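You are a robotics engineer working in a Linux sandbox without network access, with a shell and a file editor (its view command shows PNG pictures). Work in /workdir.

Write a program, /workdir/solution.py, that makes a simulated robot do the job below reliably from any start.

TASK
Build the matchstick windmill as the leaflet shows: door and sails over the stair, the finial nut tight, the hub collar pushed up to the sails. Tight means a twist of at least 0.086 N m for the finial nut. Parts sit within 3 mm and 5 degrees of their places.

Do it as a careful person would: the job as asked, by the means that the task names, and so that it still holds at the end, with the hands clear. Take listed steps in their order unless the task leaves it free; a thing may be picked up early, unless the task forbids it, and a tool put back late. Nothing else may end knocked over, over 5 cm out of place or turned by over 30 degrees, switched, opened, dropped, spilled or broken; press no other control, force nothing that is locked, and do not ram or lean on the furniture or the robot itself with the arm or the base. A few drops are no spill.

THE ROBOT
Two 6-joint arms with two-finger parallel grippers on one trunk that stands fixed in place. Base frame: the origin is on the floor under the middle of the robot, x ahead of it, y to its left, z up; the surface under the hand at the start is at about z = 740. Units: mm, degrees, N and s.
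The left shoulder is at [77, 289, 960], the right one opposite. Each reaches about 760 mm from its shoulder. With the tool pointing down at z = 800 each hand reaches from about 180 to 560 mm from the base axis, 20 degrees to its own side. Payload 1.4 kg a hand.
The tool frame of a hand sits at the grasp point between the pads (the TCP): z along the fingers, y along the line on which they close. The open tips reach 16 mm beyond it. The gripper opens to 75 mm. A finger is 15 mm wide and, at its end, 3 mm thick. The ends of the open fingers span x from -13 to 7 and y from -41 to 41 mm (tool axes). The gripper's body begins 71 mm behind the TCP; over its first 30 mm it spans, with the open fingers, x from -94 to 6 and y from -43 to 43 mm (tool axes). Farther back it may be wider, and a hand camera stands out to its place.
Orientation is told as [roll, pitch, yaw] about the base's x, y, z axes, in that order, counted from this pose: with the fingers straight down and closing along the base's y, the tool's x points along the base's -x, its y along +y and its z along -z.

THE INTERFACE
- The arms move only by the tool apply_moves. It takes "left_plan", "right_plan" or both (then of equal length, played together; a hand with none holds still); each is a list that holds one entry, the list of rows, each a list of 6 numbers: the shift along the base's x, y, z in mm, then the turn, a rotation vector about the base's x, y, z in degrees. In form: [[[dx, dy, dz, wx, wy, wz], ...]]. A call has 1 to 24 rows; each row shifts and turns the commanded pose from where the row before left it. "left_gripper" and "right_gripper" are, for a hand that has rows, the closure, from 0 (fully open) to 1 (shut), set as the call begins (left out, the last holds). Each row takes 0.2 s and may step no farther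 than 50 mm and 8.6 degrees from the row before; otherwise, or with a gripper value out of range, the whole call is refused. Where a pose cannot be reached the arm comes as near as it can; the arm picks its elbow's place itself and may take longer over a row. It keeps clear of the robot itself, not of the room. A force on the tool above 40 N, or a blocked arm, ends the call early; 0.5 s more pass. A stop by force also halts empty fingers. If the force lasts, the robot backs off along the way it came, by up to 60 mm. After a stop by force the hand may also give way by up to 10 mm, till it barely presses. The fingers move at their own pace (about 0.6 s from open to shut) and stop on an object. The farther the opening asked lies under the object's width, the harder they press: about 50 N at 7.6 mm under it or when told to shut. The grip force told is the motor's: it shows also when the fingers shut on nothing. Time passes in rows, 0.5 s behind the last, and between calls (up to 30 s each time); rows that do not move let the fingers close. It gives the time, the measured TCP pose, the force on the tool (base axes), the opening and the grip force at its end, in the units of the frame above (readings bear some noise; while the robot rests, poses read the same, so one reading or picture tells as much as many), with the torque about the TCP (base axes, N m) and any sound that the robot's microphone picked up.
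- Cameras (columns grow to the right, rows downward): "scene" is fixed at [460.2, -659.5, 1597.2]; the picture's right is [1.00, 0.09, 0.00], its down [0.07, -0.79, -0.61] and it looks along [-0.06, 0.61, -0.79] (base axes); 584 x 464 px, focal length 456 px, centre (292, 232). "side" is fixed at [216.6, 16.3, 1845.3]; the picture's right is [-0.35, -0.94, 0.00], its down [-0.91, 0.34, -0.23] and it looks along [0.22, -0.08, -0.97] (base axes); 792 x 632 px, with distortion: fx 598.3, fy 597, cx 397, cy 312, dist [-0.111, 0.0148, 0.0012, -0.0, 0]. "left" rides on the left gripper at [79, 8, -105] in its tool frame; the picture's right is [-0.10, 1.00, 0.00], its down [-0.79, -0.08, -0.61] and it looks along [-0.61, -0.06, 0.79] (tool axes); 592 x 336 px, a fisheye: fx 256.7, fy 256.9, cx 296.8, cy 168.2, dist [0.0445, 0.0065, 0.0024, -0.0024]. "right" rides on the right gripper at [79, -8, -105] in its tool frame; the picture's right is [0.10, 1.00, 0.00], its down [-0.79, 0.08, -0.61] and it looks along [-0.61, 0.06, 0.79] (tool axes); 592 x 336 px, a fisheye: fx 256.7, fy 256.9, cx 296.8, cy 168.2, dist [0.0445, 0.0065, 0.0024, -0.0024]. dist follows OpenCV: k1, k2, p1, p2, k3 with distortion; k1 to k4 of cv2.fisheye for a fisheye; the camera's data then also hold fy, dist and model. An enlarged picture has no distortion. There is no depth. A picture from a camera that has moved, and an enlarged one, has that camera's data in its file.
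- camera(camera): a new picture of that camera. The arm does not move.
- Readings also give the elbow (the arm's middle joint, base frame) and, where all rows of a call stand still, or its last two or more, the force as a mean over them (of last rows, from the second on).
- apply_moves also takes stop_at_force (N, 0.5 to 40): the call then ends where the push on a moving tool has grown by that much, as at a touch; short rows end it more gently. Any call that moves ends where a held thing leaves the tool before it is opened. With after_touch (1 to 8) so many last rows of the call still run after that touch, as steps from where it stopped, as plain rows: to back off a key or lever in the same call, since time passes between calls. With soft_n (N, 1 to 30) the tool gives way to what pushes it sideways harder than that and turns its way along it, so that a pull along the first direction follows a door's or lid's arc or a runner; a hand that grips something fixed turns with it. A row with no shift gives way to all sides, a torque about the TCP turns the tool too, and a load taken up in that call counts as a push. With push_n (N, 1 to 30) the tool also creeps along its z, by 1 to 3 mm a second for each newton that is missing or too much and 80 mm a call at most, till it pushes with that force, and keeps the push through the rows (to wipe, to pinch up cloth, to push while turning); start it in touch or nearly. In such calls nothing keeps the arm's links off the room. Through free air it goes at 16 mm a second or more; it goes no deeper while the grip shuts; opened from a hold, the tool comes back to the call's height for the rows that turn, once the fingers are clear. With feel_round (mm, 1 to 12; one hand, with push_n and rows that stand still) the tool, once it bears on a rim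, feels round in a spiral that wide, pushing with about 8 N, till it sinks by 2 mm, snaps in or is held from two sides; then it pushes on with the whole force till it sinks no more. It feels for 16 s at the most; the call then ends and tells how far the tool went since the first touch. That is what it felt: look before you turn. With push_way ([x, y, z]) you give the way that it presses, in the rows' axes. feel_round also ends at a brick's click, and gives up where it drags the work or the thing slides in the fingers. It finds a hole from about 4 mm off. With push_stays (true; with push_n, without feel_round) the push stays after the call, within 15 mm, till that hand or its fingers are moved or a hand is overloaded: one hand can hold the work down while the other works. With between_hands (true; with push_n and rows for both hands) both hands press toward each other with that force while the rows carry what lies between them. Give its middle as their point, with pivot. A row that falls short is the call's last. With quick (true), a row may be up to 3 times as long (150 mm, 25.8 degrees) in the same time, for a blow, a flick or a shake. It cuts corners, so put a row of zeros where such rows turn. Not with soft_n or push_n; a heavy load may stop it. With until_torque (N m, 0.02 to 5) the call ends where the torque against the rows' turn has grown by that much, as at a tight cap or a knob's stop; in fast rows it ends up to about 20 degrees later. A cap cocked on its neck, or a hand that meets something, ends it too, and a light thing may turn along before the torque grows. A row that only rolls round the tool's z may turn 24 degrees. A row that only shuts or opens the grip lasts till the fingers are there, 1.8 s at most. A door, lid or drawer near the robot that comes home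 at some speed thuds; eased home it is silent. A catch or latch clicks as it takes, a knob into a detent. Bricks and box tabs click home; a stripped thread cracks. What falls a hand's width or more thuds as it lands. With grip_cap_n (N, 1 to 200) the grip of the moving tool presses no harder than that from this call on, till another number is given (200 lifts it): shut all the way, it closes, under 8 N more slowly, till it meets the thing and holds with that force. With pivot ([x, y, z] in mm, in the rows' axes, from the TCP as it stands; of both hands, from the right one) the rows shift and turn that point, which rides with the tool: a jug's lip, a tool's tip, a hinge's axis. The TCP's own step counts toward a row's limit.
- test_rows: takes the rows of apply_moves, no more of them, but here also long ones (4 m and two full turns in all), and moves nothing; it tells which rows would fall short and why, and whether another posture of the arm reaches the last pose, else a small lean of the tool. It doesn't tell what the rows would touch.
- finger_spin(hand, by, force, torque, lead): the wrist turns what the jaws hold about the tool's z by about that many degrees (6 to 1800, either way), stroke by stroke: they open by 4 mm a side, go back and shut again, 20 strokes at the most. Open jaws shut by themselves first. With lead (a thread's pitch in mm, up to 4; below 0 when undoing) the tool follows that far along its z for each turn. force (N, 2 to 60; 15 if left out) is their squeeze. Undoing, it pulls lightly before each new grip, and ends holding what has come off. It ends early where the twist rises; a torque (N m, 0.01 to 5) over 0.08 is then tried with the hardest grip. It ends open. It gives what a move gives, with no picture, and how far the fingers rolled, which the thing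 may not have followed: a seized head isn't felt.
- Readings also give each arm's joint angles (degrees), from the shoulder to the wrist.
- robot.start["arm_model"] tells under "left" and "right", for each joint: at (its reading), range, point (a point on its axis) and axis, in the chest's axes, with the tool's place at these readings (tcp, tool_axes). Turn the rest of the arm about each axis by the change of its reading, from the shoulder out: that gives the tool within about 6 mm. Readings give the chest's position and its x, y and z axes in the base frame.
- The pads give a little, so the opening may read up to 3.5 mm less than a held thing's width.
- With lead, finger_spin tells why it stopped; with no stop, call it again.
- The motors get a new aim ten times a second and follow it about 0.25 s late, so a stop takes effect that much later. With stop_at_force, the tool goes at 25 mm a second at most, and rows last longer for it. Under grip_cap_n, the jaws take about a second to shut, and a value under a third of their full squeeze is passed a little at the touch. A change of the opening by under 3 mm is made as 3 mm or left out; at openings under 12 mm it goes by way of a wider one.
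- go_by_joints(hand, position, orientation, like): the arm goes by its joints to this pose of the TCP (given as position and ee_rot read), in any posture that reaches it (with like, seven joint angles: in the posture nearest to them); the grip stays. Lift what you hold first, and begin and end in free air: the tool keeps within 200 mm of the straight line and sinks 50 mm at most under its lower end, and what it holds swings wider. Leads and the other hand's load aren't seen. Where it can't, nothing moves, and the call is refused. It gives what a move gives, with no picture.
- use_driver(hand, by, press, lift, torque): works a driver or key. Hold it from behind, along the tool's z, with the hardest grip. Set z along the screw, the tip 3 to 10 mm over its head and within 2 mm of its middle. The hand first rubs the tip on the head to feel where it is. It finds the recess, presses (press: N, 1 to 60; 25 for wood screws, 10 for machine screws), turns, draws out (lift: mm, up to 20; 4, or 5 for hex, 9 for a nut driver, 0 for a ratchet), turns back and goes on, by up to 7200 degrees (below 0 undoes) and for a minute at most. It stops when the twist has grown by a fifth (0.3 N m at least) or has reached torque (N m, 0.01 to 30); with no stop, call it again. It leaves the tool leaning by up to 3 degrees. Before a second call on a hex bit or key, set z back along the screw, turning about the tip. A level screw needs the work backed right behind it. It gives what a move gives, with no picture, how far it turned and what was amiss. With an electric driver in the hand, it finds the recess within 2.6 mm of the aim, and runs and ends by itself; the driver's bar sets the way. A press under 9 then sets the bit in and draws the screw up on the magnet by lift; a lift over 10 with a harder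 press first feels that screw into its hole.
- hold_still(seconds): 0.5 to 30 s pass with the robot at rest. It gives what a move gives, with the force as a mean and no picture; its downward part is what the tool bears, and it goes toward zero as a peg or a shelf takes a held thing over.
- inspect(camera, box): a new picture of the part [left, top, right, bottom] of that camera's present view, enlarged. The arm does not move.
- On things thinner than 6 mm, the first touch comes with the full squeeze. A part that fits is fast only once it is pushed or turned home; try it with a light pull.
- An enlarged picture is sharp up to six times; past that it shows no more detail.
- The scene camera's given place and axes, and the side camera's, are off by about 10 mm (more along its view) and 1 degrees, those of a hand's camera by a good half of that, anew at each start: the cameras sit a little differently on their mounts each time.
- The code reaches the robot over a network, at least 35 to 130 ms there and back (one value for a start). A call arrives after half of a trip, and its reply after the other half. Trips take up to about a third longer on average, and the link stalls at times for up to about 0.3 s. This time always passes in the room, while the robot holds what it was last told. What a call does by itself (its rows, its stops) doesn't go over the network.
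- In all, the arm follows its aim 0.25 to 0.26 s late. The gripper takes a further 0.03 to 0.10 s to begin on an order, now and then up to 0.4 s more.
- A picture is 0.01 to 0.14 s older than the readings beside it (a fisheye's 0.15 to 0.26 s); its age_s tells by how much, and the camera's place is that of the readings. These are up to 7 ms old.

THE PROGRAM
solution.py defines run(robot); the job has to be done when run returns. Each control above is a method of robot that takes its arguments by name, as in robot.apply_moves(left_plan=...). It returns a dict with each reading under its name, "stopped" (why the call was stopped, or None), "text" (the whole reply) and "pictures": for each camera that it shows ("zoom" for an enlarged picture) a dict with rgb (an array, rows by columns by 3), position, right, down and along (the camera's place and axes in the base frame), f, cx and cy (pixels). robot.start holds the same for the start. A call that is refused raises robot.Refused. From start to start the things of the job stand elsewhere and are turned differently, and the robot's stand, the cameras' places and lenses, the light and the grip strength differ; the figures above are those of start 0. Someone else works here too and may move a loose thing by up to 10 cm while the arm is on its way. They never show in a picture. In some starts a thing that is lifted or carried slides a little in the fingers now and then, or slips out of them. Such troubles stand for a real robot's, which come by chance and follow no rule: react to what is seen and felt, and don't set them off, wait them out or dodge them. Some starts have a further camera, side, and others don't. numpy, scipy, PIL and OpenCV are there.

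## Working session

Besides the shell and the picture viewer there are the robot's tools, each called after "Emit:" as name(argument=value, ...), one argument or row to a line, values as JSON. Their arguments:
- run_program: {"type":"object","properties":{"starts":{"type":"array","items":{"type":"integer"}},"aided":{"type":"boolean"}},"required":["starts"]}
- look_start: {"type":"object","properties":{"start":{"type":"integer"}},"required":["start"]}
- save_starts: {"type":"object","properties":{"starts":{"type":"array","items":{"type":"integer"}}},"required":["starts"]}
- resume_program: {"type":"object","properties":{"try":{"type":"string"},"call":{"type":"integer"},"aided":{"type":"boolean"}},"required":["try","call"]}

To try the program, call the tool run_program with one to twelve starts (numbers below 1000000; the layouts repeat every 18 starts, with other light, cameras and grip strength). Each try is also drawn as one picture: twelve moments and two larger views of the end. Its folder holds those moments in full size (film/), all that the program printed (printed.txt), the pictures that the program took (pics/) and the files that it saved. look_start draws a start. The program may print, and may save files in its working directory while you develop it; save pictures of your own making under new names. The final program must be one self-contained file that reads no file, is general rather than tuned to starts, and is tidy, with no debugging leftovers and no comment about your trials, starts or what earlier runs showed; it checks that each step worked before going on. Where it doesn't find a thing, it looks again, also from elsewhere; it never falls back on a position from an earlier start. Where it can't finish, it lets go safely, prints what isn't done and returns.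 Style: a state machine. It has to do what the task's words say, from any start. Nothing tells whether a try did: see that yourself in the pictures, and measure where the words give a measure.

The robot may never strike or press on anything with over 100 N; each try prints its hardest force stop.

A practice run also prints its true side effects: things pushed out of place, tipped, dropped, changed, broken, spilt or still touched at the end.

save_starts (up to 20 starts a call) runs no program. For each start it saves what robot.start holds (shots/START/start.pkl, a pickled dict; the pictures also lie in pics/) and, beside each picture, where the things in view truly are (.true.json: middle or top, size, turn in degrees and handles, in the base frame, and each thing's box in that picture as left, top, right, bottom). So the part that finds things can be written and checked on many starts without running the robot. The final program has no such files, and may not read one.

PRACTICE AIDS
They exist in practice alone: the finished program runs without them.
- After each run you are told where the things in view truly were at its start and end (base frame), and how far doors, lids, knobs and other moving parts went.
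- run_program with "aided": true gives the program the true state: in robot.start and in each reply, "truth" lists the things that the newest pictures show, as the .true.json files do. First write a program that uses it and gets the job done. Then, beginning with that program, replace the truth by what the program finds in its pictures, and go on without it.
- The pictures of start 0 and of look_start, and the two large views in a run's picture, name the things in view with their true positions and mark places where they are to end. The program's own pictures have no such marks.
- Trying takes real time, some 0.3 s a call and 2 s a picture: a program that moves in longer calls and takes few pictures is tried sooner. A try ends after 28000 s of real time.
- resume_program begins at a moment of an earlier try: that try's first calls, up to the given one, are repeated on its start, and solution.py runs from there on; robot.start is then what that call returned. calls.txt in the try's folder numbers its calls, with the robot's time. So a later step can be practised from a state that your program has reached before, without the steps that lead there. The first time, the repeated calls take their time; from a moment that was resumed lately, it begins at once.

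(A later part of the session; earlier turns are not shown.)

```bash
cd /workdir; cat src/l_work.py src/m_screw.py
```

```text
from k_find import *

# ----------------------------------------------------------------------------
# Handling: taking a part, setting it down, and joining it to the mill
# ----------------------------------------------------------------------------

GRIP_FORCE = 25.0
SEATED = 0.9            # how far a part may fall short of its seat


class Fitter:
    """Takes parts and puts them together."""

    def __init__(self, scene, finder):
        self.scene, self.finder = scene, finder

    def reach_in(self, hand, tool):
        """Goes from the stand-off to a grasp: first into line, then along the fingers."""
        near = tool @ shift(0, 0, -20)
        hand.follow(hand.joints_along(np.vstack([straight(hand.tool, near, 6), straight(near, tool, 4)])))

    def close_on(self, hand, part, width, force=GRIP_FORCE):
        hand.squeeze(force)
        note('closed', hand.opening, width)  #dev
        if not max(width - 4.5, 0.8) < hand.opening < width + 2.5:
            raise Trouble(f"the fingers have not closed on the {part.name} as they should")

    def take(self, part, move):
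        """Grips a part and lifts it."""
        scene, hand, grasp = self.scene, move.hand, move.grasp
        skew = inv(part.pose) @ move.source
        scene.park(scene.other(hand))
        scene.travel(hand, move.source @ grasp.tool @ shift(0, 0, -BACK_OFF), move.pick_opening)
        self.finder.confirm(hand, part)
        tool = part.pose @ skew @ grasp.tool
        self.reach_in(hand, tool)
        missed = gap(np.eye(4), inv(hand.tool) @ tool)
        note('missed', missed)  #dev
        self.close_on(hand, part, grasp.width)
        hand.load = Load(part, grasp, small_motion(missed * [1, 0, 1, 0, 1, 0]) @ inv(grasp.tool))
        part.in_holder, part.sighting = False, None
        hand.glide(shift(LIFT * Z) @ hand.tool)
        self.check_load(hand)

    def check_load(self, hand):
        part = hand.load.part
        centre = apply(hand.tool @ hand.load.pose, part.shape.centre)
        self.finder.sight_load(hand, [self.scene.look(hand, centre, part.shape.radius + 25)])

    def let_go(self, hand, opening):
        hand.grip(opening)
        hand.load = None
        hand.back_off(BACK_OFF)

    def set_down(self, move):
        """Leaves the held part on the mat."""
        hand, part = move.hand, move.hand.load.part
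        self.scene.travel(hand, shift(LIFT * Z) @ move.target @ inv(hand.load.pose))
        self.check_load(hand)
        hand.glide(shift(8 * Z) @ move.target @ inv(hand.load.pose))
        hand.glide(shift(-1.5 * Z) @ move.target @ inv(hand.load.pose), 3)
        part.pose = self.finder.settle(part, (hand.tool @ hand.load.pose)[None])[0][0]
        self.let_go(hand, move.leave_opening)
        self.finder.confirm(hand, part)

    def get_clear(self, hand):
        """Takes a hand away from what it touches; it keeps a part that it carries."""
        hand.reset()
        if hand.load and hand.opening < max(hand.load.grasp.width - 6, 0.8):
            hand.load.part.pose = hand.tool @ hand.load.pose
            hand.load.part.forget()
            hand.load = None
        if hand.load:
            part, at = hand.load.part, hand.tool @ hand.load.pose
            short, aside = part.miss(at)
            if short < part.depth + 6 and aside < 10:
                hand.glide(part.goal(part.depth + HOVER) @ inv(part.goal(short)) @ hand.tool, 3)
            elif apply(at, part.shape.corners)[:, 2].min() < MAT_HEIGHT + 20:
                hand.glide(shift(LIFT * Z) @ hand.tool)
            return
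        if hand.reply[f"{hand.name}_grasp_force"] > 3:
            hand.grip(hand.opening + 14)
        if self.scene.room(hand, hand.tool[None])[0] < 12:
            hand.back_off(30)

    # Joining

    def views_of_joint(self, hand, part, strained=False):
        at = hand.tool @ hand.load.pose if hand.load else part.pose
        middle = (apply(at, part.shape.centre) + apply(part.goal(), part.mouth)) / 2
        radius = max(part.shape.radius + 25, 55)
        return [self.scene.look(hand, middle, radius, strained), self.scene.look(self.scene.other(hand), middle, radius)]

    def fit_joint(self, part, at, doubt, views, reach):
        """Fits a part and its parent together; gives both fits."""
        parent = part.parent
        play = spread([0.5, 0.5, 0.1], [0.1, 0.1, 0.5]) if parent is self.scene.ground else spread([1, 1, 0.4], [1, 1, 2])
        fits = fit_together([Body(part.shape, at), parent], [doubt, play * (reach / 2.5) ** 2], views,
                            self.scene.standing([part, parent]), reach)
        note('joint', part, at, fits, views)  #dev
        return fits

    def measure(self, hand, strained=False):
        """Finds the held part and its parent from both cameras; tells how far it falls short of its seat.

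        Under strain the mill gives way a little, so the parent's pose at rest is kept.
        """
        part, views = hand.load.part, self.views_of_joint(hand, hand.load.part, strained)
        reach = 4 if strained else 2.5
        own, parent = self.fit_joint(part, views[0].tool @ hand.load.pose, spread(1, 2), views, reach)
        if own.share < 0.5:
            self.finder.sight_load(hand, [copy.copy(view) for view in views])
            own, parent = self.fit_joint(part, views[0].tool @ hand.load.pose, spread(1, 2), views, reach)
        if min(own.share, parent.share) < 0.35:
            raise Trouble(f"the {part.name} and its seat are not seen well")
        hand.load.pose, self.rocked = inv(views[0].tool) @ own.pose, gap(part.parent.pose, parent.pose)
        if not strained:
            self.scene.move(part.parent, parent.pose)
            self.scene.adopt([hand, self.scene.other(hand)], views)
        part.pose = part.parent.pose @ inv(parent.pose) @ own.pose
        return part.miss(part.pose)[0]

    def hold_at(self, hand, short):
        """The tool's pose that holds the part so far short of its seat."""
        return hand.load.part.goal(short) @ inv(hand.load.pose)

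    def present(self, move):
        """Brings the held part before its seat and the other camera to watch, and checks how it is held."""
        scene, hand, part = self.scene, move.hand, move.hand.load.part
        hand.load.pose = hand.load.pose @ inv(move.target) @ part.goal()
        scene.travel(hand, self.hold_at(hand, part.depth + HOVER))
        points = apply(np.array([part.goal(0), part.goal(part.depth + 4)]), part.skin.samples[:10])
        scene.watch(scene.other(hand), points.reshape(-1, 3), [part.parent])
        meant = hand.load.pose
        self.finder.sight_load(hand, self.views_of_joint(hand, part), thorough=True)
        return meant

    def enter(self, hand):
        """Gets the held part's mouth past the tight place."""
        part, random = hand.load.part, np.random.default_rng(0)
        for attempt in range(8):
            hand.glide(self.hold_at(hand, part.depth + 4), 3)
            self.measure(hand)
            way = part.parent.pose[:3, :3] @ part.way
            aside = np.cross(way, random.normal(size=3)) * 0.4 * (attempt > 2)
            hand.peck(apply(hand.load.pose, part.mouth), apply(part.goal(part.gate - 0.3), part.mouth) + aside, way, 4.5)
            short = part.miss(hand.tool @ hand.load.pose)[0]
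            note('peck', attempt, short, part.gate, hand.force)  #dev
            if short < part.gate - 1 and self.measure(hand, strained=True) < part.gate - 1.5:
                return
        raise Trouble(f"the {part.name} does not go on")

    def push_home(self, hand):
        """Slides the held part along to its seat."""
        part, extra = hand.load.part, 0.5
        short = part.miss(hand.tool @ hand.load.pose)[0]
        for _ in range(7):
            level = abs(part.way[2]) < 0.5
            hand.glide(self.hold_at(hand, 0.25 * short if level and short > 9 else -extra - (not level)), 3)
            before, short = short, self.measure(hand, strained=True)
            note('push', short, self.rocked, hand.force)  #dev
            if short < SEATED:
                return
            if norm(self.rocked[:3]) > 5:
                break
            extra += 1.5 * (before - short < 2)
        raise Trouble(f"the {part.name} does not go home")

    def check_seat(self, hand, part):
        """Finds from both cameras how far a part that has been let go falls short of its seat."""
        views, tries = self.views_of_joint(hand, part), []
        for short in (max(part.miss(part.pose)[0], 0), *np.arange(0, part.depth + 2, 4)):
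            own_views = [copy.copy(view) for view in views]
            tries.append((*self.fit_joint(part, part.goal(short), spread(1.5, 3), own_views, 3), own_views))
            if tries[-1][0].share > 0.7:
                break
        own, parent, views = max(tries, key=lambda fits: fits[0].share)
        if min(own.share, parent.share) < 0.35:
            raise Missing(part)
        self.scene.move(part.parent, parent.pose)
        self.scene.adopt([hand, self.scene.other(hand)], views)
        part.pose = own.pose
        note('seat', part, *part.miss(part.pose))  #dev
        return part.miss(part.pose)[0]
from l_work import *

# ----------------------------------------------------------------------------
# The finial nut, and the twist that tightening it leaves in the tower
# ----------------------------------------------------------------------------

TIGHT = 0.17            # the torque at which the hand stops, in N m, well over what is asked
NUT_WIDTH, NUT_OPENING = 17.8, 36.0


def nut_tool(base, heading, lean):
    """The tool's poses that grip the upright nut from some headings."""
    rot = tool_axes(heading, lean)
    return pose(rot, base + 2 * turn(Z, heading)[..., 0] + (3 + 6 * np.sin(lean)) * Z - FINGER[0][0] * rot[..., 2])


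class Screwer(Fitter):
    """Also screws the nut on."""

    def start_thread(self, hand):
        """Turns the held nut, which rests on its screw, into the thread."""
        nut = hand.load.part
        for _ in range(3):
            at = hand.tool @ hand.load.pose
            upright = aligning(at[:3, 2], nut.parent.pose[:3, 2]) @ at[:3, :3]
            tool = pose(upright, nut.goal(min(nut.miss(at)[0], 6.5) - 2)[:3, 3]) @ inv(hand.load.pose)
            turns = [about(nut.goal()[:3, 3], turn(Z, a)) for a in np.linspace(0, nut.twist / 3, 9)[1:]]
            hand.follow(hand.joints_along(np.array(turns) @ tool))
        nut.pose = hand.tool @ hand.load.pose

    def stroke(self, nut):
        """The hand, lean and headings for the longest stroke that the arms can make round the nut."""
        headings, options = np.radians(np.arange(170, -171, -4.0)), []
        for hand, lean in itertools.product(self.scene.hands, np.radians([25, 32, 40, 48, 56])):
            tools = nut_tool(nut.pose[:3, 3], headings, lean)
            q = hand.model.joints(tools, rounds=0)
            free = (slack(q) > 8) & (q[:, 2] > 55 * DEG)
            if free.any():
                free[free] = self.scene.room(hand, tools[free], NUT_OPENING, [nut, nut.parent], 8) > 0
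            for run in np.split(np.arange(len(free)), np.flatnonzero(np.diff(free)) + 1):
                if free[run[0]] and len(run) > 5:
                    spare = max(len(run) - 27, 0)
                    run = run[spare // 2:][:27]
                    stretch = max(85 - q[run, 2].mean() / DEG, 0)
                    options.append((len(run) - abs(lean / DEG - 36) / 4 - stretch / 4, hand, lean, headings[run]))
        if not options:
            raise NoWay("no hand can turn the finial nut")
        return max(options, key=lambda option: option[0])[1:]

    def watch_nut(self, watcher, nut):
        """Follows the nut and the mill from the watching camera; tells how far the nut has yet to go."""
        views = [self.scene.look(watcher, nut.parent.pose[:3, 3] + 25 * Z, 75)]
        own, parent = self.fit_joint(nut, nut.pose, spread(1.5, 1), views, 4)
        if min(own.share, parent.share) < 0.35:
            raise Trouble("the finial nut is not seen on its screw")
        self.scene.move(nut.parent, parent.pose)
        self.scene.adopt([watcher], views)
        short = nut.miss(own.pose)[0]
        nut.pose = nut.goal(short)
        return short

    def twist(self, hand, nut, lean, headings, force, torque):
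        """One stroke; tells whether the nut withstood the torque."""
        self.close_on(hand, nut, NUT_WIDTH, force)
        try:
            hand.follow(hand.joints_along(nut_tool(nut.pose[:3, 3], headings[1:], lean)), until_torque=torque)
            withstood = False
        except Stopped as stop:
            withstood = "torque" in str(stop)
            hand.reset()
        note('stroke', force, withstood, hand.reply[f"{hand.name}_moment"])  #dev
        hand.grip(NUT_OPENING)
        reached = np.arctan2(hand.tool[1, 2], hand.tool[0, 2])
        back = np.linspace(reached, headings[0], int(abs(headings[0] - reached) / (7 * DEG)) + 2)[1:]
        hand.follow(hand.joints_along(nut_tool(nut.pose[:3, 3], back, lean)))
        return withstood

    def screw_down(self, nut):
        """Turns the nut down its thread, stroke by stroke, and tightens it."""
        scene, (hand, lean, headings) = self.scene, self.stroke(nut)
        watcher, first = scene.other(hand), nut_tool(nut.pose[:3, 3], headings[0], lean)
        note('strokes', hand.name, lean / DEG, headings[0] / DEG, headings[-1] / DEG)  #dev
        scene.park(watcher)
        scene.travel(hand, first @ shift(0, 0, -30), NUT_OPENING)
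        sweep = nut_tool(nut.pose[:3, 3], headings[::4], lean)
        scene.watch(watcher, apply(nut.pose, nut.skin.samples[:12]), [nut], sweep)
        scene.look(hand, nut.centre, 60)
        shorts = [self.watch_nut(watcher, nut)]
        hand.glide(nut_tool(nut.pose[:3, 3], headings[0], lean), 4)
        while True:
            withstood = any(self.twist(hand, nut, lean, headings, 12, 0.1) for _ in range(3))
            shorts.append(self.watch_nut(watcher, nut))
            note('nut', shorts[-1], withstood)  #dev
            if shorts[-1] < 1 and withstood:
                break
            if len(shorts) > 6 and shorts[-1] > shorts[-7] - 0.8:
                raise Trouble("the finial nut does not run down its thread")
        held = [False]
        while not all(held[-2:]):
            if len(held) > 8:
                raise Trouble("the finial nut does not get tight")
            held.append(self.twist(hand, nut, lean, headings, GRIP_FORCE, TIGHT))
        hand.back_off(30)

    # The whole mill

    def survey_mill(self, hands, strained=False):
        """Fits all built parts from where some hands are; gives the parts that are not seen in their places."""
        scene, built = self.scene, [part for part in self.scene.parts if part.built]
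        top = max(part.centre[2] + part.shape.radius for part in built)
        middle = np.r_[scene.ground.pose[:2, 3], (top + MAT_HEIGHT) / 2]
        views = [scene.look(hand, middle, (top - MAT_HEIGHT) / 2 + 25, strained and hand is hands[0]) for hand in hands]
        fits = fit_together(built, [spread([2, 2, 0.7], [1, 1, 4])] * len(built), views, scene.standing(built), 4)
        note('mill', built, fits, views)  #dev
        for part, fit in zip(built, fits):
            if fit.share > 0.3:
                part.pose = fit.pose
        if not strained:
            scene.adopt(hands, views)
        return [part for part, fit in zip(built, fits) if fit.share <= 0.3 and fit.expected > 15]

    def face_mill(self):
        """Puts both cameras where they see the whole mill."""
        scene, built = self.scene, [part for part in self.scene.parts if part.built]
        points = np.array([part.centre for part in built] + [scene.ground.pose[:3, 3]])
        for hand in scene.hands:
            scene.park(hand)
        for hand in scene.hands:
            tools, sights = scene.viewpoints(hand, points.mean(0), (300, 360, 420))
            wanted = turn(Z, -hand.side * 50 * DEG) @ (0.87, 0, -0.5)
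            scene.go_to_best(hand, tools, 4 * norm(unit(sights) - wanted) + norm(sights) / 300, points, built)

    def next_twist(self, tower):
        """The turn of the tower's top that takes its lowest part that is turned too far toward its place."""
        yaws = np.array([gap(part.place(), part.pose)[5] for part in tower])
        note('yaws', yaws / DEG)  #dev
        wrong = np.abs(yaws) > np.radians([3.3] * (len(tower) - 1) + [1.1])
        return -yaws[wrong.argmax()] if wrong.any() else 0.0

    def straighten(self, tower, handle):
        """Turns the tower's parts back into line. Each joint has some play, and the upper ones give first."""
        scene, yaw = self.scene, gap(tower[-1].place(), tower[-1].pose)[5]
        for k, part in enumerate(tower[:-1]):
            if abs(gap(part.place(), part.pose)[5] - yaw) > 6 * DEG * (len(tower) - 1 - k):
                part.pose = about(part.pose[:3, 3], turn(Z, yaw * (k + 1) / len(tower))) @ part.place()
        self.face_mill()
        self.survey_mill(scene.hands)
        if not self.next_twist(tower):
            return
        axis, yaw = tower[-1].pose[:3, 3], gap(tower[-1].place(), tower[-1].pose)[5]
        motions = [about(axis, turn(Z, -share * yaw - beyond * np.sign(yaw) * DEG))
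                   for share, beyond in ((0.5, 0), (1, 0), (1, min(abs(yaw) / DEG, 10)))]
        move = Planner(scene, handle).in_place(motions)
        hand, watcher = move.hand, scene.other(move.hand)
        scene.park(watcher)
        scene.travel(hand, handle.pose @ move.grasp.tool @ shift(0, 0, -BACK_OFF), move.pick_opening)
        scene.watch(watcher, np.array([part.centre for part in tower]), tower,
                    [motion @ handle.pose @ move.grasp.tool for motion in motions])
        self.survey_mill([hand, watcher])
        self.reach_in(hand, handle.pose @ move.grasp.tool)
        self.close_on(hand, handle, move.grasp.width, 12)
        held = inv(hand.tool) @ handle.pose
        for _ in range(14):
            angle = np.clip(self.next_twist(tower), -7 * DEG, 7 * DEG)
            if not angle:
                break
            hand.glide(about(axis, turn(Z, angle)) @ pose(handle.pose[:3, :3], axis + handle.seat[:3, 3]) @ inv(held), 3)
            scene.move(tower[-1], about(axis, turn(Z, angle)) @ tower[-1].pose)
            self.survey_mill([hand, watcher], strained=True)
        hand.grip(move.leave_opening)
        hand.back_off(BACK_OFF)
        self.survey_mill([hand, watcher])
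```

```bash
cd /workdir; cat src/h_scene.py src/g_hand.py
```

```text
from g_hand import *

# ----------------------------------------------------------------------------
# The scene: what stands where, and how the hands get round it
# ----------------------------------------------------------------------------

MAT_HEIGHT = 752.0
GROUND_ON_BOARD = shift(15, 0, 0)
MAT_COLOUR = np.array(SHADES[MAT][1]) / np.mean(SHADES[MAT][1])


def surroundings_solids():
    """Room to keep out of, from the board's middle: the leaflet behind it, the tools to its right."""
    leaflet = [(x + 0.35 * (z + 12), y, z) for x in (180, 500) for y in (-285, 230) for z in (-12, 330)]
    return [(np.array(leaflet, float), OTHER), box((48, 174), (-690, -478), (-12, 10), OTHER),
            box((-185, 35), (-700, -535), (-12, 110), OTHER)]


class Scene:
    """Both hands and all that is known to stand on the table."""

    def __init__(self, robot):
        self.robot = robot
        self.hands = [Hand(robot, name) for name in SIDES]
        self.board = Body(Shape(board_solids(), 8), shift(450, 100, MAT_HEIGHT))
        self.ground = Body(Shape(ground_solids(), 3), None)
        self.holders = Body(Shape(holder_solids(), 4), None)
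        self.surroundings = Body(Shape(surroundings_solids(), 200), None)
        self.unseen = Body(Shape([box(700, 1400, (-12, 140), OTHER)], 200), None)
        self.keep_out = [self.surroundings, self.unseen]
        self.set_board(self.board.pose)
        self.parts = []

    def set_board(self, at):
        self.board.pose = self.holders.pose = self.surroundings.pose = self.unseen.pose = at
        self.ground.pose = at @ GROUND_ON_BOARD

    def standing(self, without=()):
        """The bodies that are known and not in a hand."""
        held = [hand.load.part for hand in self.hands if hand.load]
        parts = [part if part.pose is not None else Body(part.shape, self.board.pose @ part.holder)
                 for part in self.parts if part not in [*held, *without] and (part.pose is not None or part.in_holder)]
        return [body for body in [self.board, self.ground, self.holders] + parts if body not in without]

    def move(self, body, at):
        """Notes a new pose of the ground or a built part; what is built on it goes along."""
        for part in self.parts:
            if part.built and part.parent is body:
                self.move(part, at @ inv(body.pose) @ part.pose)
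        body.pose = at

    def other(self, hand):
        return self.hands[self.hands[0] is hand]

    # Getting about

    def room(self, hand, tools, opening=None, carried=None, without=(), enough=25.0, brush=0.0):
        """How far the arm keeps from everything at some tool poses; the tips may come nearer the mat by brush."""
        balls = gripper_balls(hand.opening if opening is None else opening)
        if carried is not None:
            balls = np.vstack([balls, carried])
        centres, radii = link_balls(hand.side, tools)
        centres = np.concatenate([centres, apply(tools, balls[:, :3])], 1)
        tips = np.r_[0 * radii, (balls[:, 2] > 5) * (balls[:, 3] == 0) * brush]
        radii = np.r_[radii, balls[:, 3]]
        things = self.standing([self.board, *without]) + self.keep_out
        return np.min([clearance(centres, radii, things, enough),
                       clearance(centres, radii - tips, [self.board], enough),
                       body_room(hand.side, hand.model.joints(tools, rounds=0))], 0)

    def arm_balls(self, hand, tools):
        balls = np.vstack([BODY_BALLS[[0, 3, 12, 15, 16, 18, -1]] + [0, 0, 0, 10], (-10, 0, -20, 55)])
        centres, radii = link_balls(hand.side, tools)
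        return np.concatenate([centres, apply(tools, balls[:, :3])], -2), np.r_[radii, balls[:, 3]]

    def room_between_arms(self, hand, tools, other_tool=None):
        other = self.other(hand)
        theirs, their_radii = self.arm_balls(other, other.tool if other_tool is None else other_tool)
        ours, radii = self.arm_balls(hand, tools)
        return (norm(ours[:, :, None] - theirs) - radii[:, None] - their_radii).min((1, 2))

    def route(self, hand, goal, opening):
        """Corners, in joint readings, of a way to a pose that keeps clear of everything."""
        start, end = hand.q, hand.model.joints(goal)
        carried = shape_balls(hand.load.part.shape, hand.load.pose) if hand.load else None

        def room_at(qs):
            tools = hand.model.true(np.array(qs))
            return np.minimum(self.room(hand, tools, opening, carried), self.room_between_arms(hand, tools))

        end_rooms = room_at([start, end])

        def free(a, b, margin):
            qs = np.vstack([a, joint_line(hand.side, a, b, min(margin + 4, 16))])
            away = [norm(forward(hand.side, qs)[:, :3, 3] - forward(hand.side, q)[:3, 3]) for q in (start, end)]
            needed = np.minimum(margin, np.minimum(*(r - 1.5 + 0.1 * d for r, d in zip(end_rooms, away))))
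            return (room_at(qs[::4]) > needed[::4]).all() and (room_at(qs) > needed).all()

        def raised(tool, up, back):
            inward = unit((shoulder(hand.side) - tool[:3, 3]) * [1, 1, 0])
            q = hand.model.joints(shift(up * Z + back * inward) @ tool)
            return np.clip(q, LOWEST + np.radians([4, 4, 18, 4, 4, 4]), HIGHEST - 4 * DEG)

        detours = [(0, 0), (30, 0), (60, 20), (0, 60), (110, 30), (50, 110), (170, 60), (130, 150), (240, 130)]
        rest = hand.model.joints(self.rest_pose(hand))
        for margin in (20, 10, 4):
            if free(start, end, margin):
                return [end]
            outs, ins = ([(norm(d), q) for d in detours for q in [raised(tool, *d) if any(d) else own]
                          if free(own, q, margin)] for tool, own in ((hand.tool, start), (goal, end)))
            for (_, a), (_, b) in sorted(itertools.product(outs, ins), key=lambda p: p[0][0] + p[1][0]):
                if free(a, b, margin):
                    return [a, b, end]
            a, b = (next((q for _, q in ways if free(q, rest, margin)), None) for ways in (outs, ins))
            if a is not None and b is not None:
                return [a, rest, b, end]
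        raise NoWay(f"the {hand.name} arm finds no free way")

    def travel(self, hand, goal, opening=None):
        """Takes a hand to a pose through free air, slowing toward the end; its fingers may be set on the way."""
        path = [hand.q]
        for corner in self.route(hand, goal, opening):
            if norm(corner - path[-1]) > 1e-6:
                path.extend(joint_line(hand.side, path[-1], corner, 26 if hand.load else 36))
        if opening is not None:
            hand.grip(opening)
        if len(path) > 1:
            hand.follow(path[1:-1] + [path[-1] + share * (path[-2] - path[-1]) for share in (0.4, 0.12, 0)])

    def try_travel(self, hand, goal):
        """Travels to a pose if it is within reach and free; tells whether it was."""
        if slack(hand.model.joints(goal)) > 3 and min(self.room(hand, goal[None])[0],
                                                      self.room_between_arms(hand, goal[None])[0]) > 10:
            with contextlib.suppress(NoWay):
                self.travel(hand, goal)
                return True
        return False

    def rest_pose(self, hand):
        return pose(tool_axes(hand.side * 25 * DEG, 10 * DEG), (235, hand.side * 400, 1010))

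    def park(self, hand):
        if norm(gap(hand.tool, self.rest_pose(hand))[:3]) > 30:
            self.travel(hand, self.rest_pose(hand))

    def aimed(self, hand, point, distance, rot, off_axis=20.0):
        """The tool pose with axes rot that shows a point, from a distance, beside the fingers."""
        sight = hand.mount[:3, :3] @ [0, -np.sin(off_axis * DEG), np.cos(off_axis * DEG)]
        return pose(rot, point - (rot @ (distance * sight + hand.mount[:3, 3])[..., None])[..., 0])

    def viewpoints(self, hand, point, distances):
        """Tool poses within reach that show a point, and the camera's lines of sight."""
        heading, lean, roll, distance = np.stack(np.meshgrid(
            np.radians(np.arange(-75, 76, 15)), np.radians(np.arange(0, 61, 15)), np.radians([-60, -30, 0, 30, 60]),
            distances)).reshape(4, -1)
        tools = self.aimed(hand, point, distance[:, None], tool_axes(hand.bearing(point) + heading, lean, roll))
        q = hand.model.joints(tools, rounds=0)
        tools = tools[(slack(q) > 8) & (body_room(hand.side, q) > 22) & (tools[:, 2, 3] > MAT_HEIGHT + 60)]
        return tools, point - (tools @ hand.mount)[:, :3, 3]

    def go_to_best(self, hand, tools, costs, points, subjects=()):
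        """Takes a hand to the cheapest of some viewpoints that is free, where hiding some points costs more."""
        joints = hand.model.joints(tools, rounds=0)
        costs = costs + norm(joints - hand.q) / 8
        order = np.argsort(costs)
        order = order[self.room_between_arms(hand, tools[order]) > 35][:400]
        screens, ranked = self.standing([self.board, *subjects]) + self.other(hand).outline(), []
        for batch in np.split(order, range(20, len(order), 20)) if len(order) else ():
            if len(ranked) > 5 and costs[batch[0]] > min(ranked)[0]:
                break
            for k in batch[self.room(hand, tools[batch]) > 22]:
                eye = (tools[k] @ hand.mount)[:3, 3]
                depth = cast(eye, unit(points - eye), screens + hand.arm(joints[k])[:3])[0]
                ranked.append((costs[k] + 6 * np.mean(depth < norm(points - eye) - 3), k))
        for _, k in sorted(ranked)[:12]:
            with contextlib.suppress(NoWay):
                return self.travel(hand, tools[k])
        raise NoWay(f"the {hand.name} hand finds no place to look from")

    def look_along(self, hand, point, radius, sight):
        """Takes a view of a patch of the table, as nearly as may be along a line of sight."""
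        tools, sights = self.viewpoints(hand, point, (380, 430))
        ring = point + 0.8 * radius * turn(Z, np.arange(8) * 45 * DEG)[:, 0]
        costs = 4 * norm(unit(sights) - unit(sight)) + norm(sights) / 300
        self.go_to_best(hand, tools, costs, np.vstack([point, ring]), [self.ground, self.holders])
        return self.look(hand, point, radius)

    def watch(self, hand, points, subjects, sweep=()):
        """Puts a hand where its camera sees some points across the line of sight of the other hand's.

        It keeps clear of the poses through which the other hand is going to sweep.
        """
        other, middle = self.other(hand), points.mean(0)
        theirs = unit(middle - (other.tool @ other.mount)[:3, 3])
        tools, sights = self.viewpoints(hand, middle, (230, 290, 360))
        costs = (unit(sights) @ theirs) ** 2 * 3 + norm(sights) / 300 + (unit(sights)[:, 2] + 0.42) ** 2 * 8
        for tool in sweep:
            clear = self.room_between_arms(hand, tools, tool) > 35
            tools, costs = tools[clear], costs[clear]
        self.go_to_best(hand, tools, costs, points, subjects)

    # Looking

    def bodies(self, without=()):
        """All parts and fixtures where they are, held ones too."""
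        held = [Body(h.load.part.shape, h.tool @ h.load.pose) for h in self.hands
                if h.load and h.load.part not in without]
        return self.standing(without) + held

    def look(self, hand, point, radius, strained=False):
        """A view of a ball in the room, with the camera's place checked against the mat or else the mill.

        An arm that presses on something is bent beyond its readings, so nothing is learnt from it.
        """
        view = self.picture(hand, point, radius)
        if not self.place_camera(hand, view, learn=not strained):
            if not strained and not hand.model.is_checked(hand.q):
                self.locate(hand)
            view.pose, lever = hand.tool @ view.mount, hand.tool[:3, :3] @ view.mount[:3, 3]
            view.doubt = carried(3 * ArmModel.SCATTER, lever)
            if strained or not hand.model.is_checked(hand.q):
                view.doubt = carried(2 * hand.model.uncertainty(hand.q, hand.play) + 12 * ArmModel.SCATTER, lever)
                if self.place_by_mill(view) and not strained:
                    hand.model.correct(hand.q, hand.play, view.tool)
            view.screens[0].pose = view.tool
        return view

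    def place_by_mill(self, view):
        """Moves a view's camera to where the built parts say it is; tells whether they do."""
        built, expected = [part for part in self.parts if part.built], view.pose
        fit = fit_camera(view, view.doubt, None, built + [self.ground], self.bodies(built + [self.ground]), 6)
        note('bymill', fit, gap(expected @ inv(view.mount), view.tool))  #dev
        if fit.share > 0.5 and fit.count > 40:
            return True
        view.pose = expected
        return False

    def adopt(self, hands, views):
        """Takes over for the arms' models where a fit has put their cameras."""
        for hand, view in zip(hands, views):
            hand.model.correct(hand.q, hand.play, view.tool)

    def picture(self, hand, point, radius):
        view = hand.picture(point, radius)
        view.screens += self.other(hand).outline()
        return view

    def locate(self, hand, reach=2.0):
        """Checks a camera's place from a wide picture of the mat where it sees the most of it."""
        camera = hand.tool @ hand.mount
        points = apply(self.board.pose, Grid.PIECES[::7, 2:])
        sights = points - camera[:3, 3]
        local = unit(sights) @ camera[:3, :3]
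        shown = (local[:, 2] > 0.5) & (np.abs(local[:, 1]) < 0.55) & (unit(sights)[:, 2] < -0.35)
        screens = self.bodies([self.board]) + [hand.gripper()] + hand.arm()[:3] + self.other(hand).outline()
        shown[shown] = cast(camera[:3, 3], unit(sights[shown]), screens)[3] < 0
        if shown.sum() < 10:
            return False
        near = (local[shown] @ local[shown].T > np.cos(24 * DEG)) / norm(sights[shown]) ** 2
        middle = np.average(points[shown], 0, near[near.sum(1).argmax()])
        return self.place_camera(hand, self.picture(hand, middle, 0.5 * norm(middle - camera[:3, 3])), reach)

    def place_camera(self, hand, view, reach=2.0, learn=True):
        """Moves a view's camera to where the mat says it is, and teaches the arm's model that."""
        tool, others = hand.tool, self.bodies([self.board, self.ground])
        lever, expected = view.pose[:3, 3] - tool[:3, 3], view.pose
        view.doubt = (2 if learn else 8) * carried(hand.model.uncertainty(hand.q, hand.play), lever)
        view.fit = fit = fit_camera(view, view.doubt, self.board, [self.ground], others, reach)
        if fit.share < 0.65 or fit.count < 100:
            view.pose = expected
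            return False
        if learn:
            self.balance(hand, view, others + [self.ground])
            hand.model.learn(hand.q, hand.play, view.tool, carried(fit.doubt, -lever))
        view.doubt = np.linalg.inv(np.linalg.inv(fit.doubt) / 4 + np.linalg.inv(view.doubt))
< truncated lines 276-284 >
...      rgb = sample(cv2.blur(np.float32(view.rgb), (7, 7)), uv)
            seen = np.median(rgb / (rgb.mean(1, keepdims=True) + 1), 0)
            hand.gain = hand.gain * np.clip(MAT_COLOUR / seen * seen.mean(), 0.9, 1.1) ** 0.5

    def measure_mount(self, hand):
        """Finds how the camera sits on the hand from a picture of the open fingers."""
        view = hand.picture(apply(hand.tool, (0, 0, 0)), 72)
        view.pose, view.screens = view.mount, []
        shape = Shape(finger_solids(hand.opening)[:2] + finger_solids(hand.opening)[3:5], 1.5)
        view.screens = [Body(Shape([box((-94, 8), 130, (-100, -42), BLACK)], 200), np.eye(4))]
        fit = fit_shape(shape, np.eye(4), spread(8, 0.5), [view], [], 9)
        if fit.share > 0.45:
            hand.mount_error, hand.mount_known = inv(fit.pose) @ hand.mount_error, True
        return fit

    def ground_in(self, view):
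        """The outline in a view of the green ground and, roughly, its middle in the room; or None."""
        red, green, blue = np.moveaxis(cv2.GaussianBlur(np.float32(view.rgb), (0, 0), 2), 2, 0)
        green = (green > 1.06 * np.maximum(red, blue) + 2).astype(np.uint8)
        best, least = None, 0.55
        for outline in cv2.findContours(green, cv2.RETR_EXTERNAL, cv2.CHAIN_APPROX_NONE)[0]:
            outline = outline[:, 0].astype(float)
            if len(outline) > 80 and view.shows(outline).all():
                flat = view.on_plane(outline, MAT_HEIGHT + GROUND_SIZE[2])[:, :2].astype(np.float32)
                middle, sides, _ = cv2.minAreaRect(flat)
                unlike = (np.abs(np.log((np.sort(sides) + 1) / GROUND_SIZE[1::-1])).max()
                          + 1 - cv2.contourArea(flat) / (np.prod(sides) + 1))
                if unlike < least:
                    best, least = (outline, np.r_[middle, MAT_HEIGHT + GROUND_SIZE[2]]), unlike
        return best

    def views_of_ground(self, hand):
        """Looks for the ground, first where the board is taken to be and then all round."""
        for aside in ((0, 0), (0, 160), (0, -160), (-110, 0), (90, 0), (-110, 200), (-110, -200)):
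            point = self.ground.pose[:3, 3] + (*aside, 0)
            tool = self.aimed(hand, point, 380, tool_axes(hand.bearing(point), 15 * DEG), 18)
            if self.try_travel(hand, tool):
                if not hand.mount_known:
                    self.measure_mount(hand)
                found = self.ground_in(hand.picture(point, 330))
                view = found and hand.picture(found[1], 170)
                if view and (found := self.ground_in(view)):
                    yield view, *found

    def align_with_ground(self, hand, view, outline):
        """Moves a view's camera, within its doubt, until an outline in it lies on the ground's."""
        start, top = view.pose, self.ground.pose[:3, 3] + GROUND_SIZE * Z
        lever = start[:3, 3] - hand.tool[:3, 3]
        root = np.linalg.cholesky(carried(hand.model.uncertainty(hand.q, hand.play), lever))

        def misses(x):
            view.pose = moved(start, root @ x)
            flat = view.on_plane(outline[::len(outline) // 60], top[2]) - top
            return np.r_[(np.abs(flat) - GROUND_SIZE / 2)[:, :2].max(1) / 5, x]

        misses(least_squares(misses, np.zeros(6), loss="soft_l1").x)
        view.screens[0].pose = view.tool

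    def calibrate(self, hand):
        """Ties a hand's readings to the board, from pictures of the ground taken in several postures."""
        for view, outline, middle in self.views_of_ground(hand):
            if hand is self.hands[0]:
                self.set_board(shift(*middle[:2], MAT_HEIGHT) @ inv(GROUND_ON_BOARD))
            self.align_with_ground(hand, view, outline)
            if self.place_camera(hand, view, 10):
                break
        else:
            raise Trouble(f"the {hand.name} camera does not find the ground")
        point = self.ground.pose[:3, 3] + GROUND_SIZE * Z
        for aside, lean, roll in ((0, 20, 0), (0, 40, 0), (30, 35, 0), (-30, 35, 0), (0, 30, 50), (0, 30, -50)):
            axes = tool_axes(hand.bearing(point) + aside * DEG, lean * DEG, roll * DEG)
            if self.try_travel(hand, self.aimed(hand, point, 330, axes)):
                self.place_camera(hand, self.picture(hand, point, 120), 6)
from f_space import *

# ----------------------------------------------------------------------------
# A hand: its moves against the joints' friction, its grip and its camera
# ----------------------------------------------------------------------------

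FULL_OPENING = 75.0
# How far each joint trails its command by friction, and its stiffness in N mm per radian.
FRICTION = np.radians([0.35, 1.15, 0.7, 0.65, 0.65, 0.6])
RUN_UP = np.radians([0.6, 1.0, 1.0, 1.2, 0.9, 1.0])
SCATTER = np.radians([0.12, 0.35, 0.35, 0.17, 0.1, 0.2])
STIFFNESS = np.array([80e3, 80e3, 80e3, 10e3, 10e3, 10e3])


class Trouble(Exception):
    """A step did not work."""


class NoWay(Trouble):
    """An arm cannot get to a pose."""


class Stopped(Trouble):
    """A move ended early."""


class Load:
    """A part in a hand: the grasp that was meant, and the part's pose in the tool's frame."""

    def __init__(self, part, grasp, at):
        self.part, self.grasp, self.pose = part, grasp, at


def camera_pose(picture):
    u, _, v = np.linalg.svd(np.c_[picture["right"], picture["down"], picture["along"]])
    return pose(u @ v, picture["position"])


class Hand:
    """One arm with its gripper and camera. Poses are true ones unless they are called read."""

    def __init__(self, robot, name):
        self.robot, self.name, self.side = robot, name, SIDES[name]
        self.model, self.play = ArmModel(self.side), np.zeros(6)
        self.read(robot.start)
        self.command = self.q.copy()
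        self.trail = np.array([-FRICTION, FRICTION])
        self.lens = robot.start["pictures"][name]
        self.read_mount = inv(self.reading) @ camera_pose(self.lens)
        self.mount_error, self.mount_known = np.eye(4), False
        rgb = self.lens["rgb"].reshape(-1, 3) + 1.0
        rgb = rgb[rgb.max(1) > np.percentile(rgb.max(1), 35)]
        self.gain = 1 / np.median(rgb / rgb.mean(1, keepdims=True), 0)
        self.load = None

    def read(self, reply):
        angles = Rotation.from_euler("xyz", reply[f"{self.name}_ee_rot"], degrees=True)
        self.reading = pose(angles.as_matrix() @ DOWN, reply[f"{self.name}_position"])
        self.q = inverse(self.side, self.reading)
        self.opening = reply[f"{self.name}_grip_width"]
        self.force = np.array(reply[f"{self.name}_ft_force"])
        self.reply = reply

    @property
    def tool(self):
        return self.model.true(self.q, self.play)

    @property
    def mount(self):
        return self.mount_error @ self.read_mount

    def bearing(self, point):
        """The heading from the shoulder toward a point."""
        return np.arctan2(*(point - shoulder(self.side))[1::-1])

    def gripper(self):
        return Body(Shape(finger_solids(self.opening) + [PALM], 200), self.tool)

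    def arm(self, q=None):
        """The beam and the arm's links, from the shoulder out."""
        stand, frames = self.model.ends(self.model.x)[0], links(self.side, self.q if q is None else q)
        return [Body(BEAM, stand @ shift(BEAM_MIDDLE))] + [Body(s, stand @ frames[k]) for k, s in LINK_SHAPES.items()]

    def outline(self):
        return [self.gripper()] + self.arm()[1:]

    # Moves

    def run(self, commands, **options):
        """Plays a list of joint commands, split where one is too long for a row."""
        steps = []
        for before, command in itertools.pairwise([self.command, *commands]):
            steps.extend(joint_line(self.side, before, command, 48))
        for first in range(0, len(steps), 24):
            chunk, before = np.array(steps[first:first + 24]), self.q
            tools = forward(self.side, np.vstack([self.command, chunk]))
            rows = gaps(tools[:-1], tools[1:]) / np.r_[1, 1, 1, DEG, DEG, DEG]
            self.read(self.robot.apply_moves(**{f"{self.name}_plan": [rows.tolist()]}, **options))
            self.command = chunk[-1]
            self.track_backlash(before, chunk)
            if self.reply["stopped"]:
                self.command = self.q.copy()
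                raise Stopped(f"the {self.name} arm was stopped: {self.reply['stopped']}")
            if "out of reach" in self.reply["text"]:
                self.reset()
                raise NoWay(f"the {self.name} arm fell short")

    def reset(self, q=None):
        """Sets the commanded pose outright, after a call that has left it somewhere unknown."""
        self.command = self.q.copy() if q is None else q
        at, before = forward(self.side, self.command), self.q
        angles = Rotation.from_matrix(at[:3, :3] @ DOWN).as_euler("xyz", degrees=True)
        self.read(self.robot.go_by_joints(hand=self.name, position=at[:3, 3].tolist(), orientation=angles.tolist(),
                                          like=self.reply[f"{self.name}_joint angles"]))
        self.track_backlash(before, [self.command])

    def track_backlash(self, before, commands):
        motor = [before]
        for command in commands:
            motor.append(np.clip(motor[-1], command - self.trail[1], command - self.trail[0]))
        steps = np.diff(motor, axis=0)
        made, wanted = self.q - before, motor[-1] - before
        one_way = np.abs(steps).sum(0) < np.abs(wanted) + 0.1 * DEG
        for step in np.where(one_way, made / len(steps), steps):
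            self.play = np.clip(self.play + step / ArmModel.BACKLASH, -1, 1)

    def follow(self, path, **options):
        """Goes through joint readings, leading each joint by as much as it trails."""
        way, commands = np.zeros(6), []
        for before, q in itertools.pairwise([self.q, *path]):
            way = np.clip(way + (q - before) / (0.25 * FRICTION), -1, 1)
            commands.append(q + self.trail.mean(0) + way * np.diff(self.trail, axis=0)[0] / 2)
        last_stretch = path[-1] - (self.q if len(path) < 3 else path[-3])
        self.run(commands, **options)
        for joint in np.flatnonzero((np.abs(way) == 1) & (np.abs(last_stretch) > FRICTION)):
            k, trailed = int(way[joint] > 0), self.command[joint] - self.q[joint]
            self.trail[k, joint] += 0.15 * np.clip(trailed - self.trail[k, joint], -0.5 * DEG, 0.5 * DEG)

    def joints_along(self, tools):
        """Joint readings for a row of poses that begins where the hand is."""
        path, play = self.model.joints(tools, self.play), [self.play]
        for step in np.diff(np.vstack([self.q, path]), axis=0):
            play.append(np.clip(play[-1] + step / ArmModel.BACKLASH, -1, 1))
        return self.model.joints(tools, np.array(play[1:]))

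    def glide(self, tool, step=6.0, **options):
        """Goes straight to a pose, by step mm a row."""
        self.follow(self.joints_along(straight(self.tool, tool, step)), **options)

    def peck(self, point, spot, way, beyond):
        """Carries a point of the tool through a spot and some way beyond, by turning one joint alone."""
        driver, rate, rest = self.line_up(point, spot, way)
        command, length = rest.copy(), (spot - apply(self.tool, point)) @ way + beyond
        command[driver] = self.q[driver] + rate * length + np.sign(rate) * FRICTION[driver] * 1.3
        self.run([*np.linspace(rest, command, 5), command])

    def line_up(self, point, spot, way, tolerance=0.45):
        """Sets two joints so that a turn of a third carries a point of the tool through a spot.

        A joint cannot make a small step, for it sticks and then slips; so it takes a run-up, from
        the side away from the work, until it happens to stop in the right place. Gives the third
        joint and its turn for a millimetre along way.
        """
        slopes = jacobian(self.side, self.q, apply(self.tool, point))[:3].T
        driver = int(np.argmax(np.abs(unit(slopes) @ way) - 0.1 * (norm(slopes) < 300) - (norm(slopes) < 120)))
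        pair = list(max(itertools.combinations(np.delete(np.arange(5), driver), 2), key=lambda two: abs(
            np.linalg.det(unit(slopes[[driver, *two]]))) / (norm(slopes) * SCATTER)[list(two)].sum()))
        sides = np.where(slopes @ way > 0, 1.0, -1.0)
        rest, lead = self.q.copy(), FRICTION * 1.25
        for attempt in range(14):
            turns = np.zeros(6)
            for _ in range(2):
                reached = apply(self.model.true(self.q + turns, self.play), point)
                turns[[driver] + pair] += np.linalg.solve(slopes[[driver] + pair].T, spot - reached)
            across = (slopes - np.outer(slopes @ way / (slopes[driver] @ way), slopes[driver])) * turns[:, None]
            if norm(across.sum(0)) < tolerance * (1 + attempt / 14):
                break
            moving = [j for j in pair if norm(across[j]) > 0.6 * tolerance] or pair
            play = np.where(np.isin(np.arange(6), moving), sides, self.play)
            wanted = self.q + turns + ArmModel.BACKLASH * (play - self.play)
            back, fore = rest.copy(), rest.copy()
            back[moving] = (wanted - sides * (RUN_UP + FRICTION))[moving]
            fore[moving] = (wanted + sides * lead)[moving]
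            self.run([back, back, back, fore, fore])
            self.play[moving] = sides[moving]
            lead[moving] += 0.6 * (sides * (wanted - self.q))[moving]
            rest[moving] = (self.q + 0.3 * sides * FRICTION)[moving]
        return driver, 1 / (slopes[driver] @ way), rest

    def grip(self, opening, **options):
        closure = float(np.clip(1 - opening / FULL_OPENING, 0, 1))
        self.run([self.command], **{f"{self.name}_gripper": closure}, **options)

    def squeeze(self, force):
        self.grip(0, grip_cap_n=force)
        if self.reply[f"{self.name}_grasp_force"] < 0.6 * force:
            self.run([self.command] * 3)

    def back_off(self, distance):
        self.glide(self.tool @ shift(0, 0, -distance))

    # The camera

    def picture(self, point, radius):
        """An enlarged view of a ball in the room."""
        lens, local = self.lens, apply(inv(self.tool @ self.mount), point)
        off = np.arctan2(norm(local[:2]), local[2])
        off *= 1 + sum(k * off ** (2 * n + 2) for n, k in enumerate(lens["dist"]))
        middle = unit(local[:2]) * off * lens["f"] + [lens["cx"], lens["cy"]]
        size = np.array(lens["rgb"].shape[1::-1])
        half = np.clip(np.arctan2(radius, norm(local)) * lens["f"], 50, size[1] / 2)
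        middle = np.clip(middle, half, size - half)
        frame = np.r_[middle - half, middle + half].round().astype(int).tolist()
        picture = self.robot.inspect(camera=self.name, box=frame)["pictures"]["zoom"]
        mount = self.mount_error @ inv(self.reading) @ camera_pose(picture)
        mount[:3, 3] = self.mount[:3, 3]
        return View(picture, self.tool, mount, point, self.gain, [self.gripper(), *self.arm()[:3]])
```

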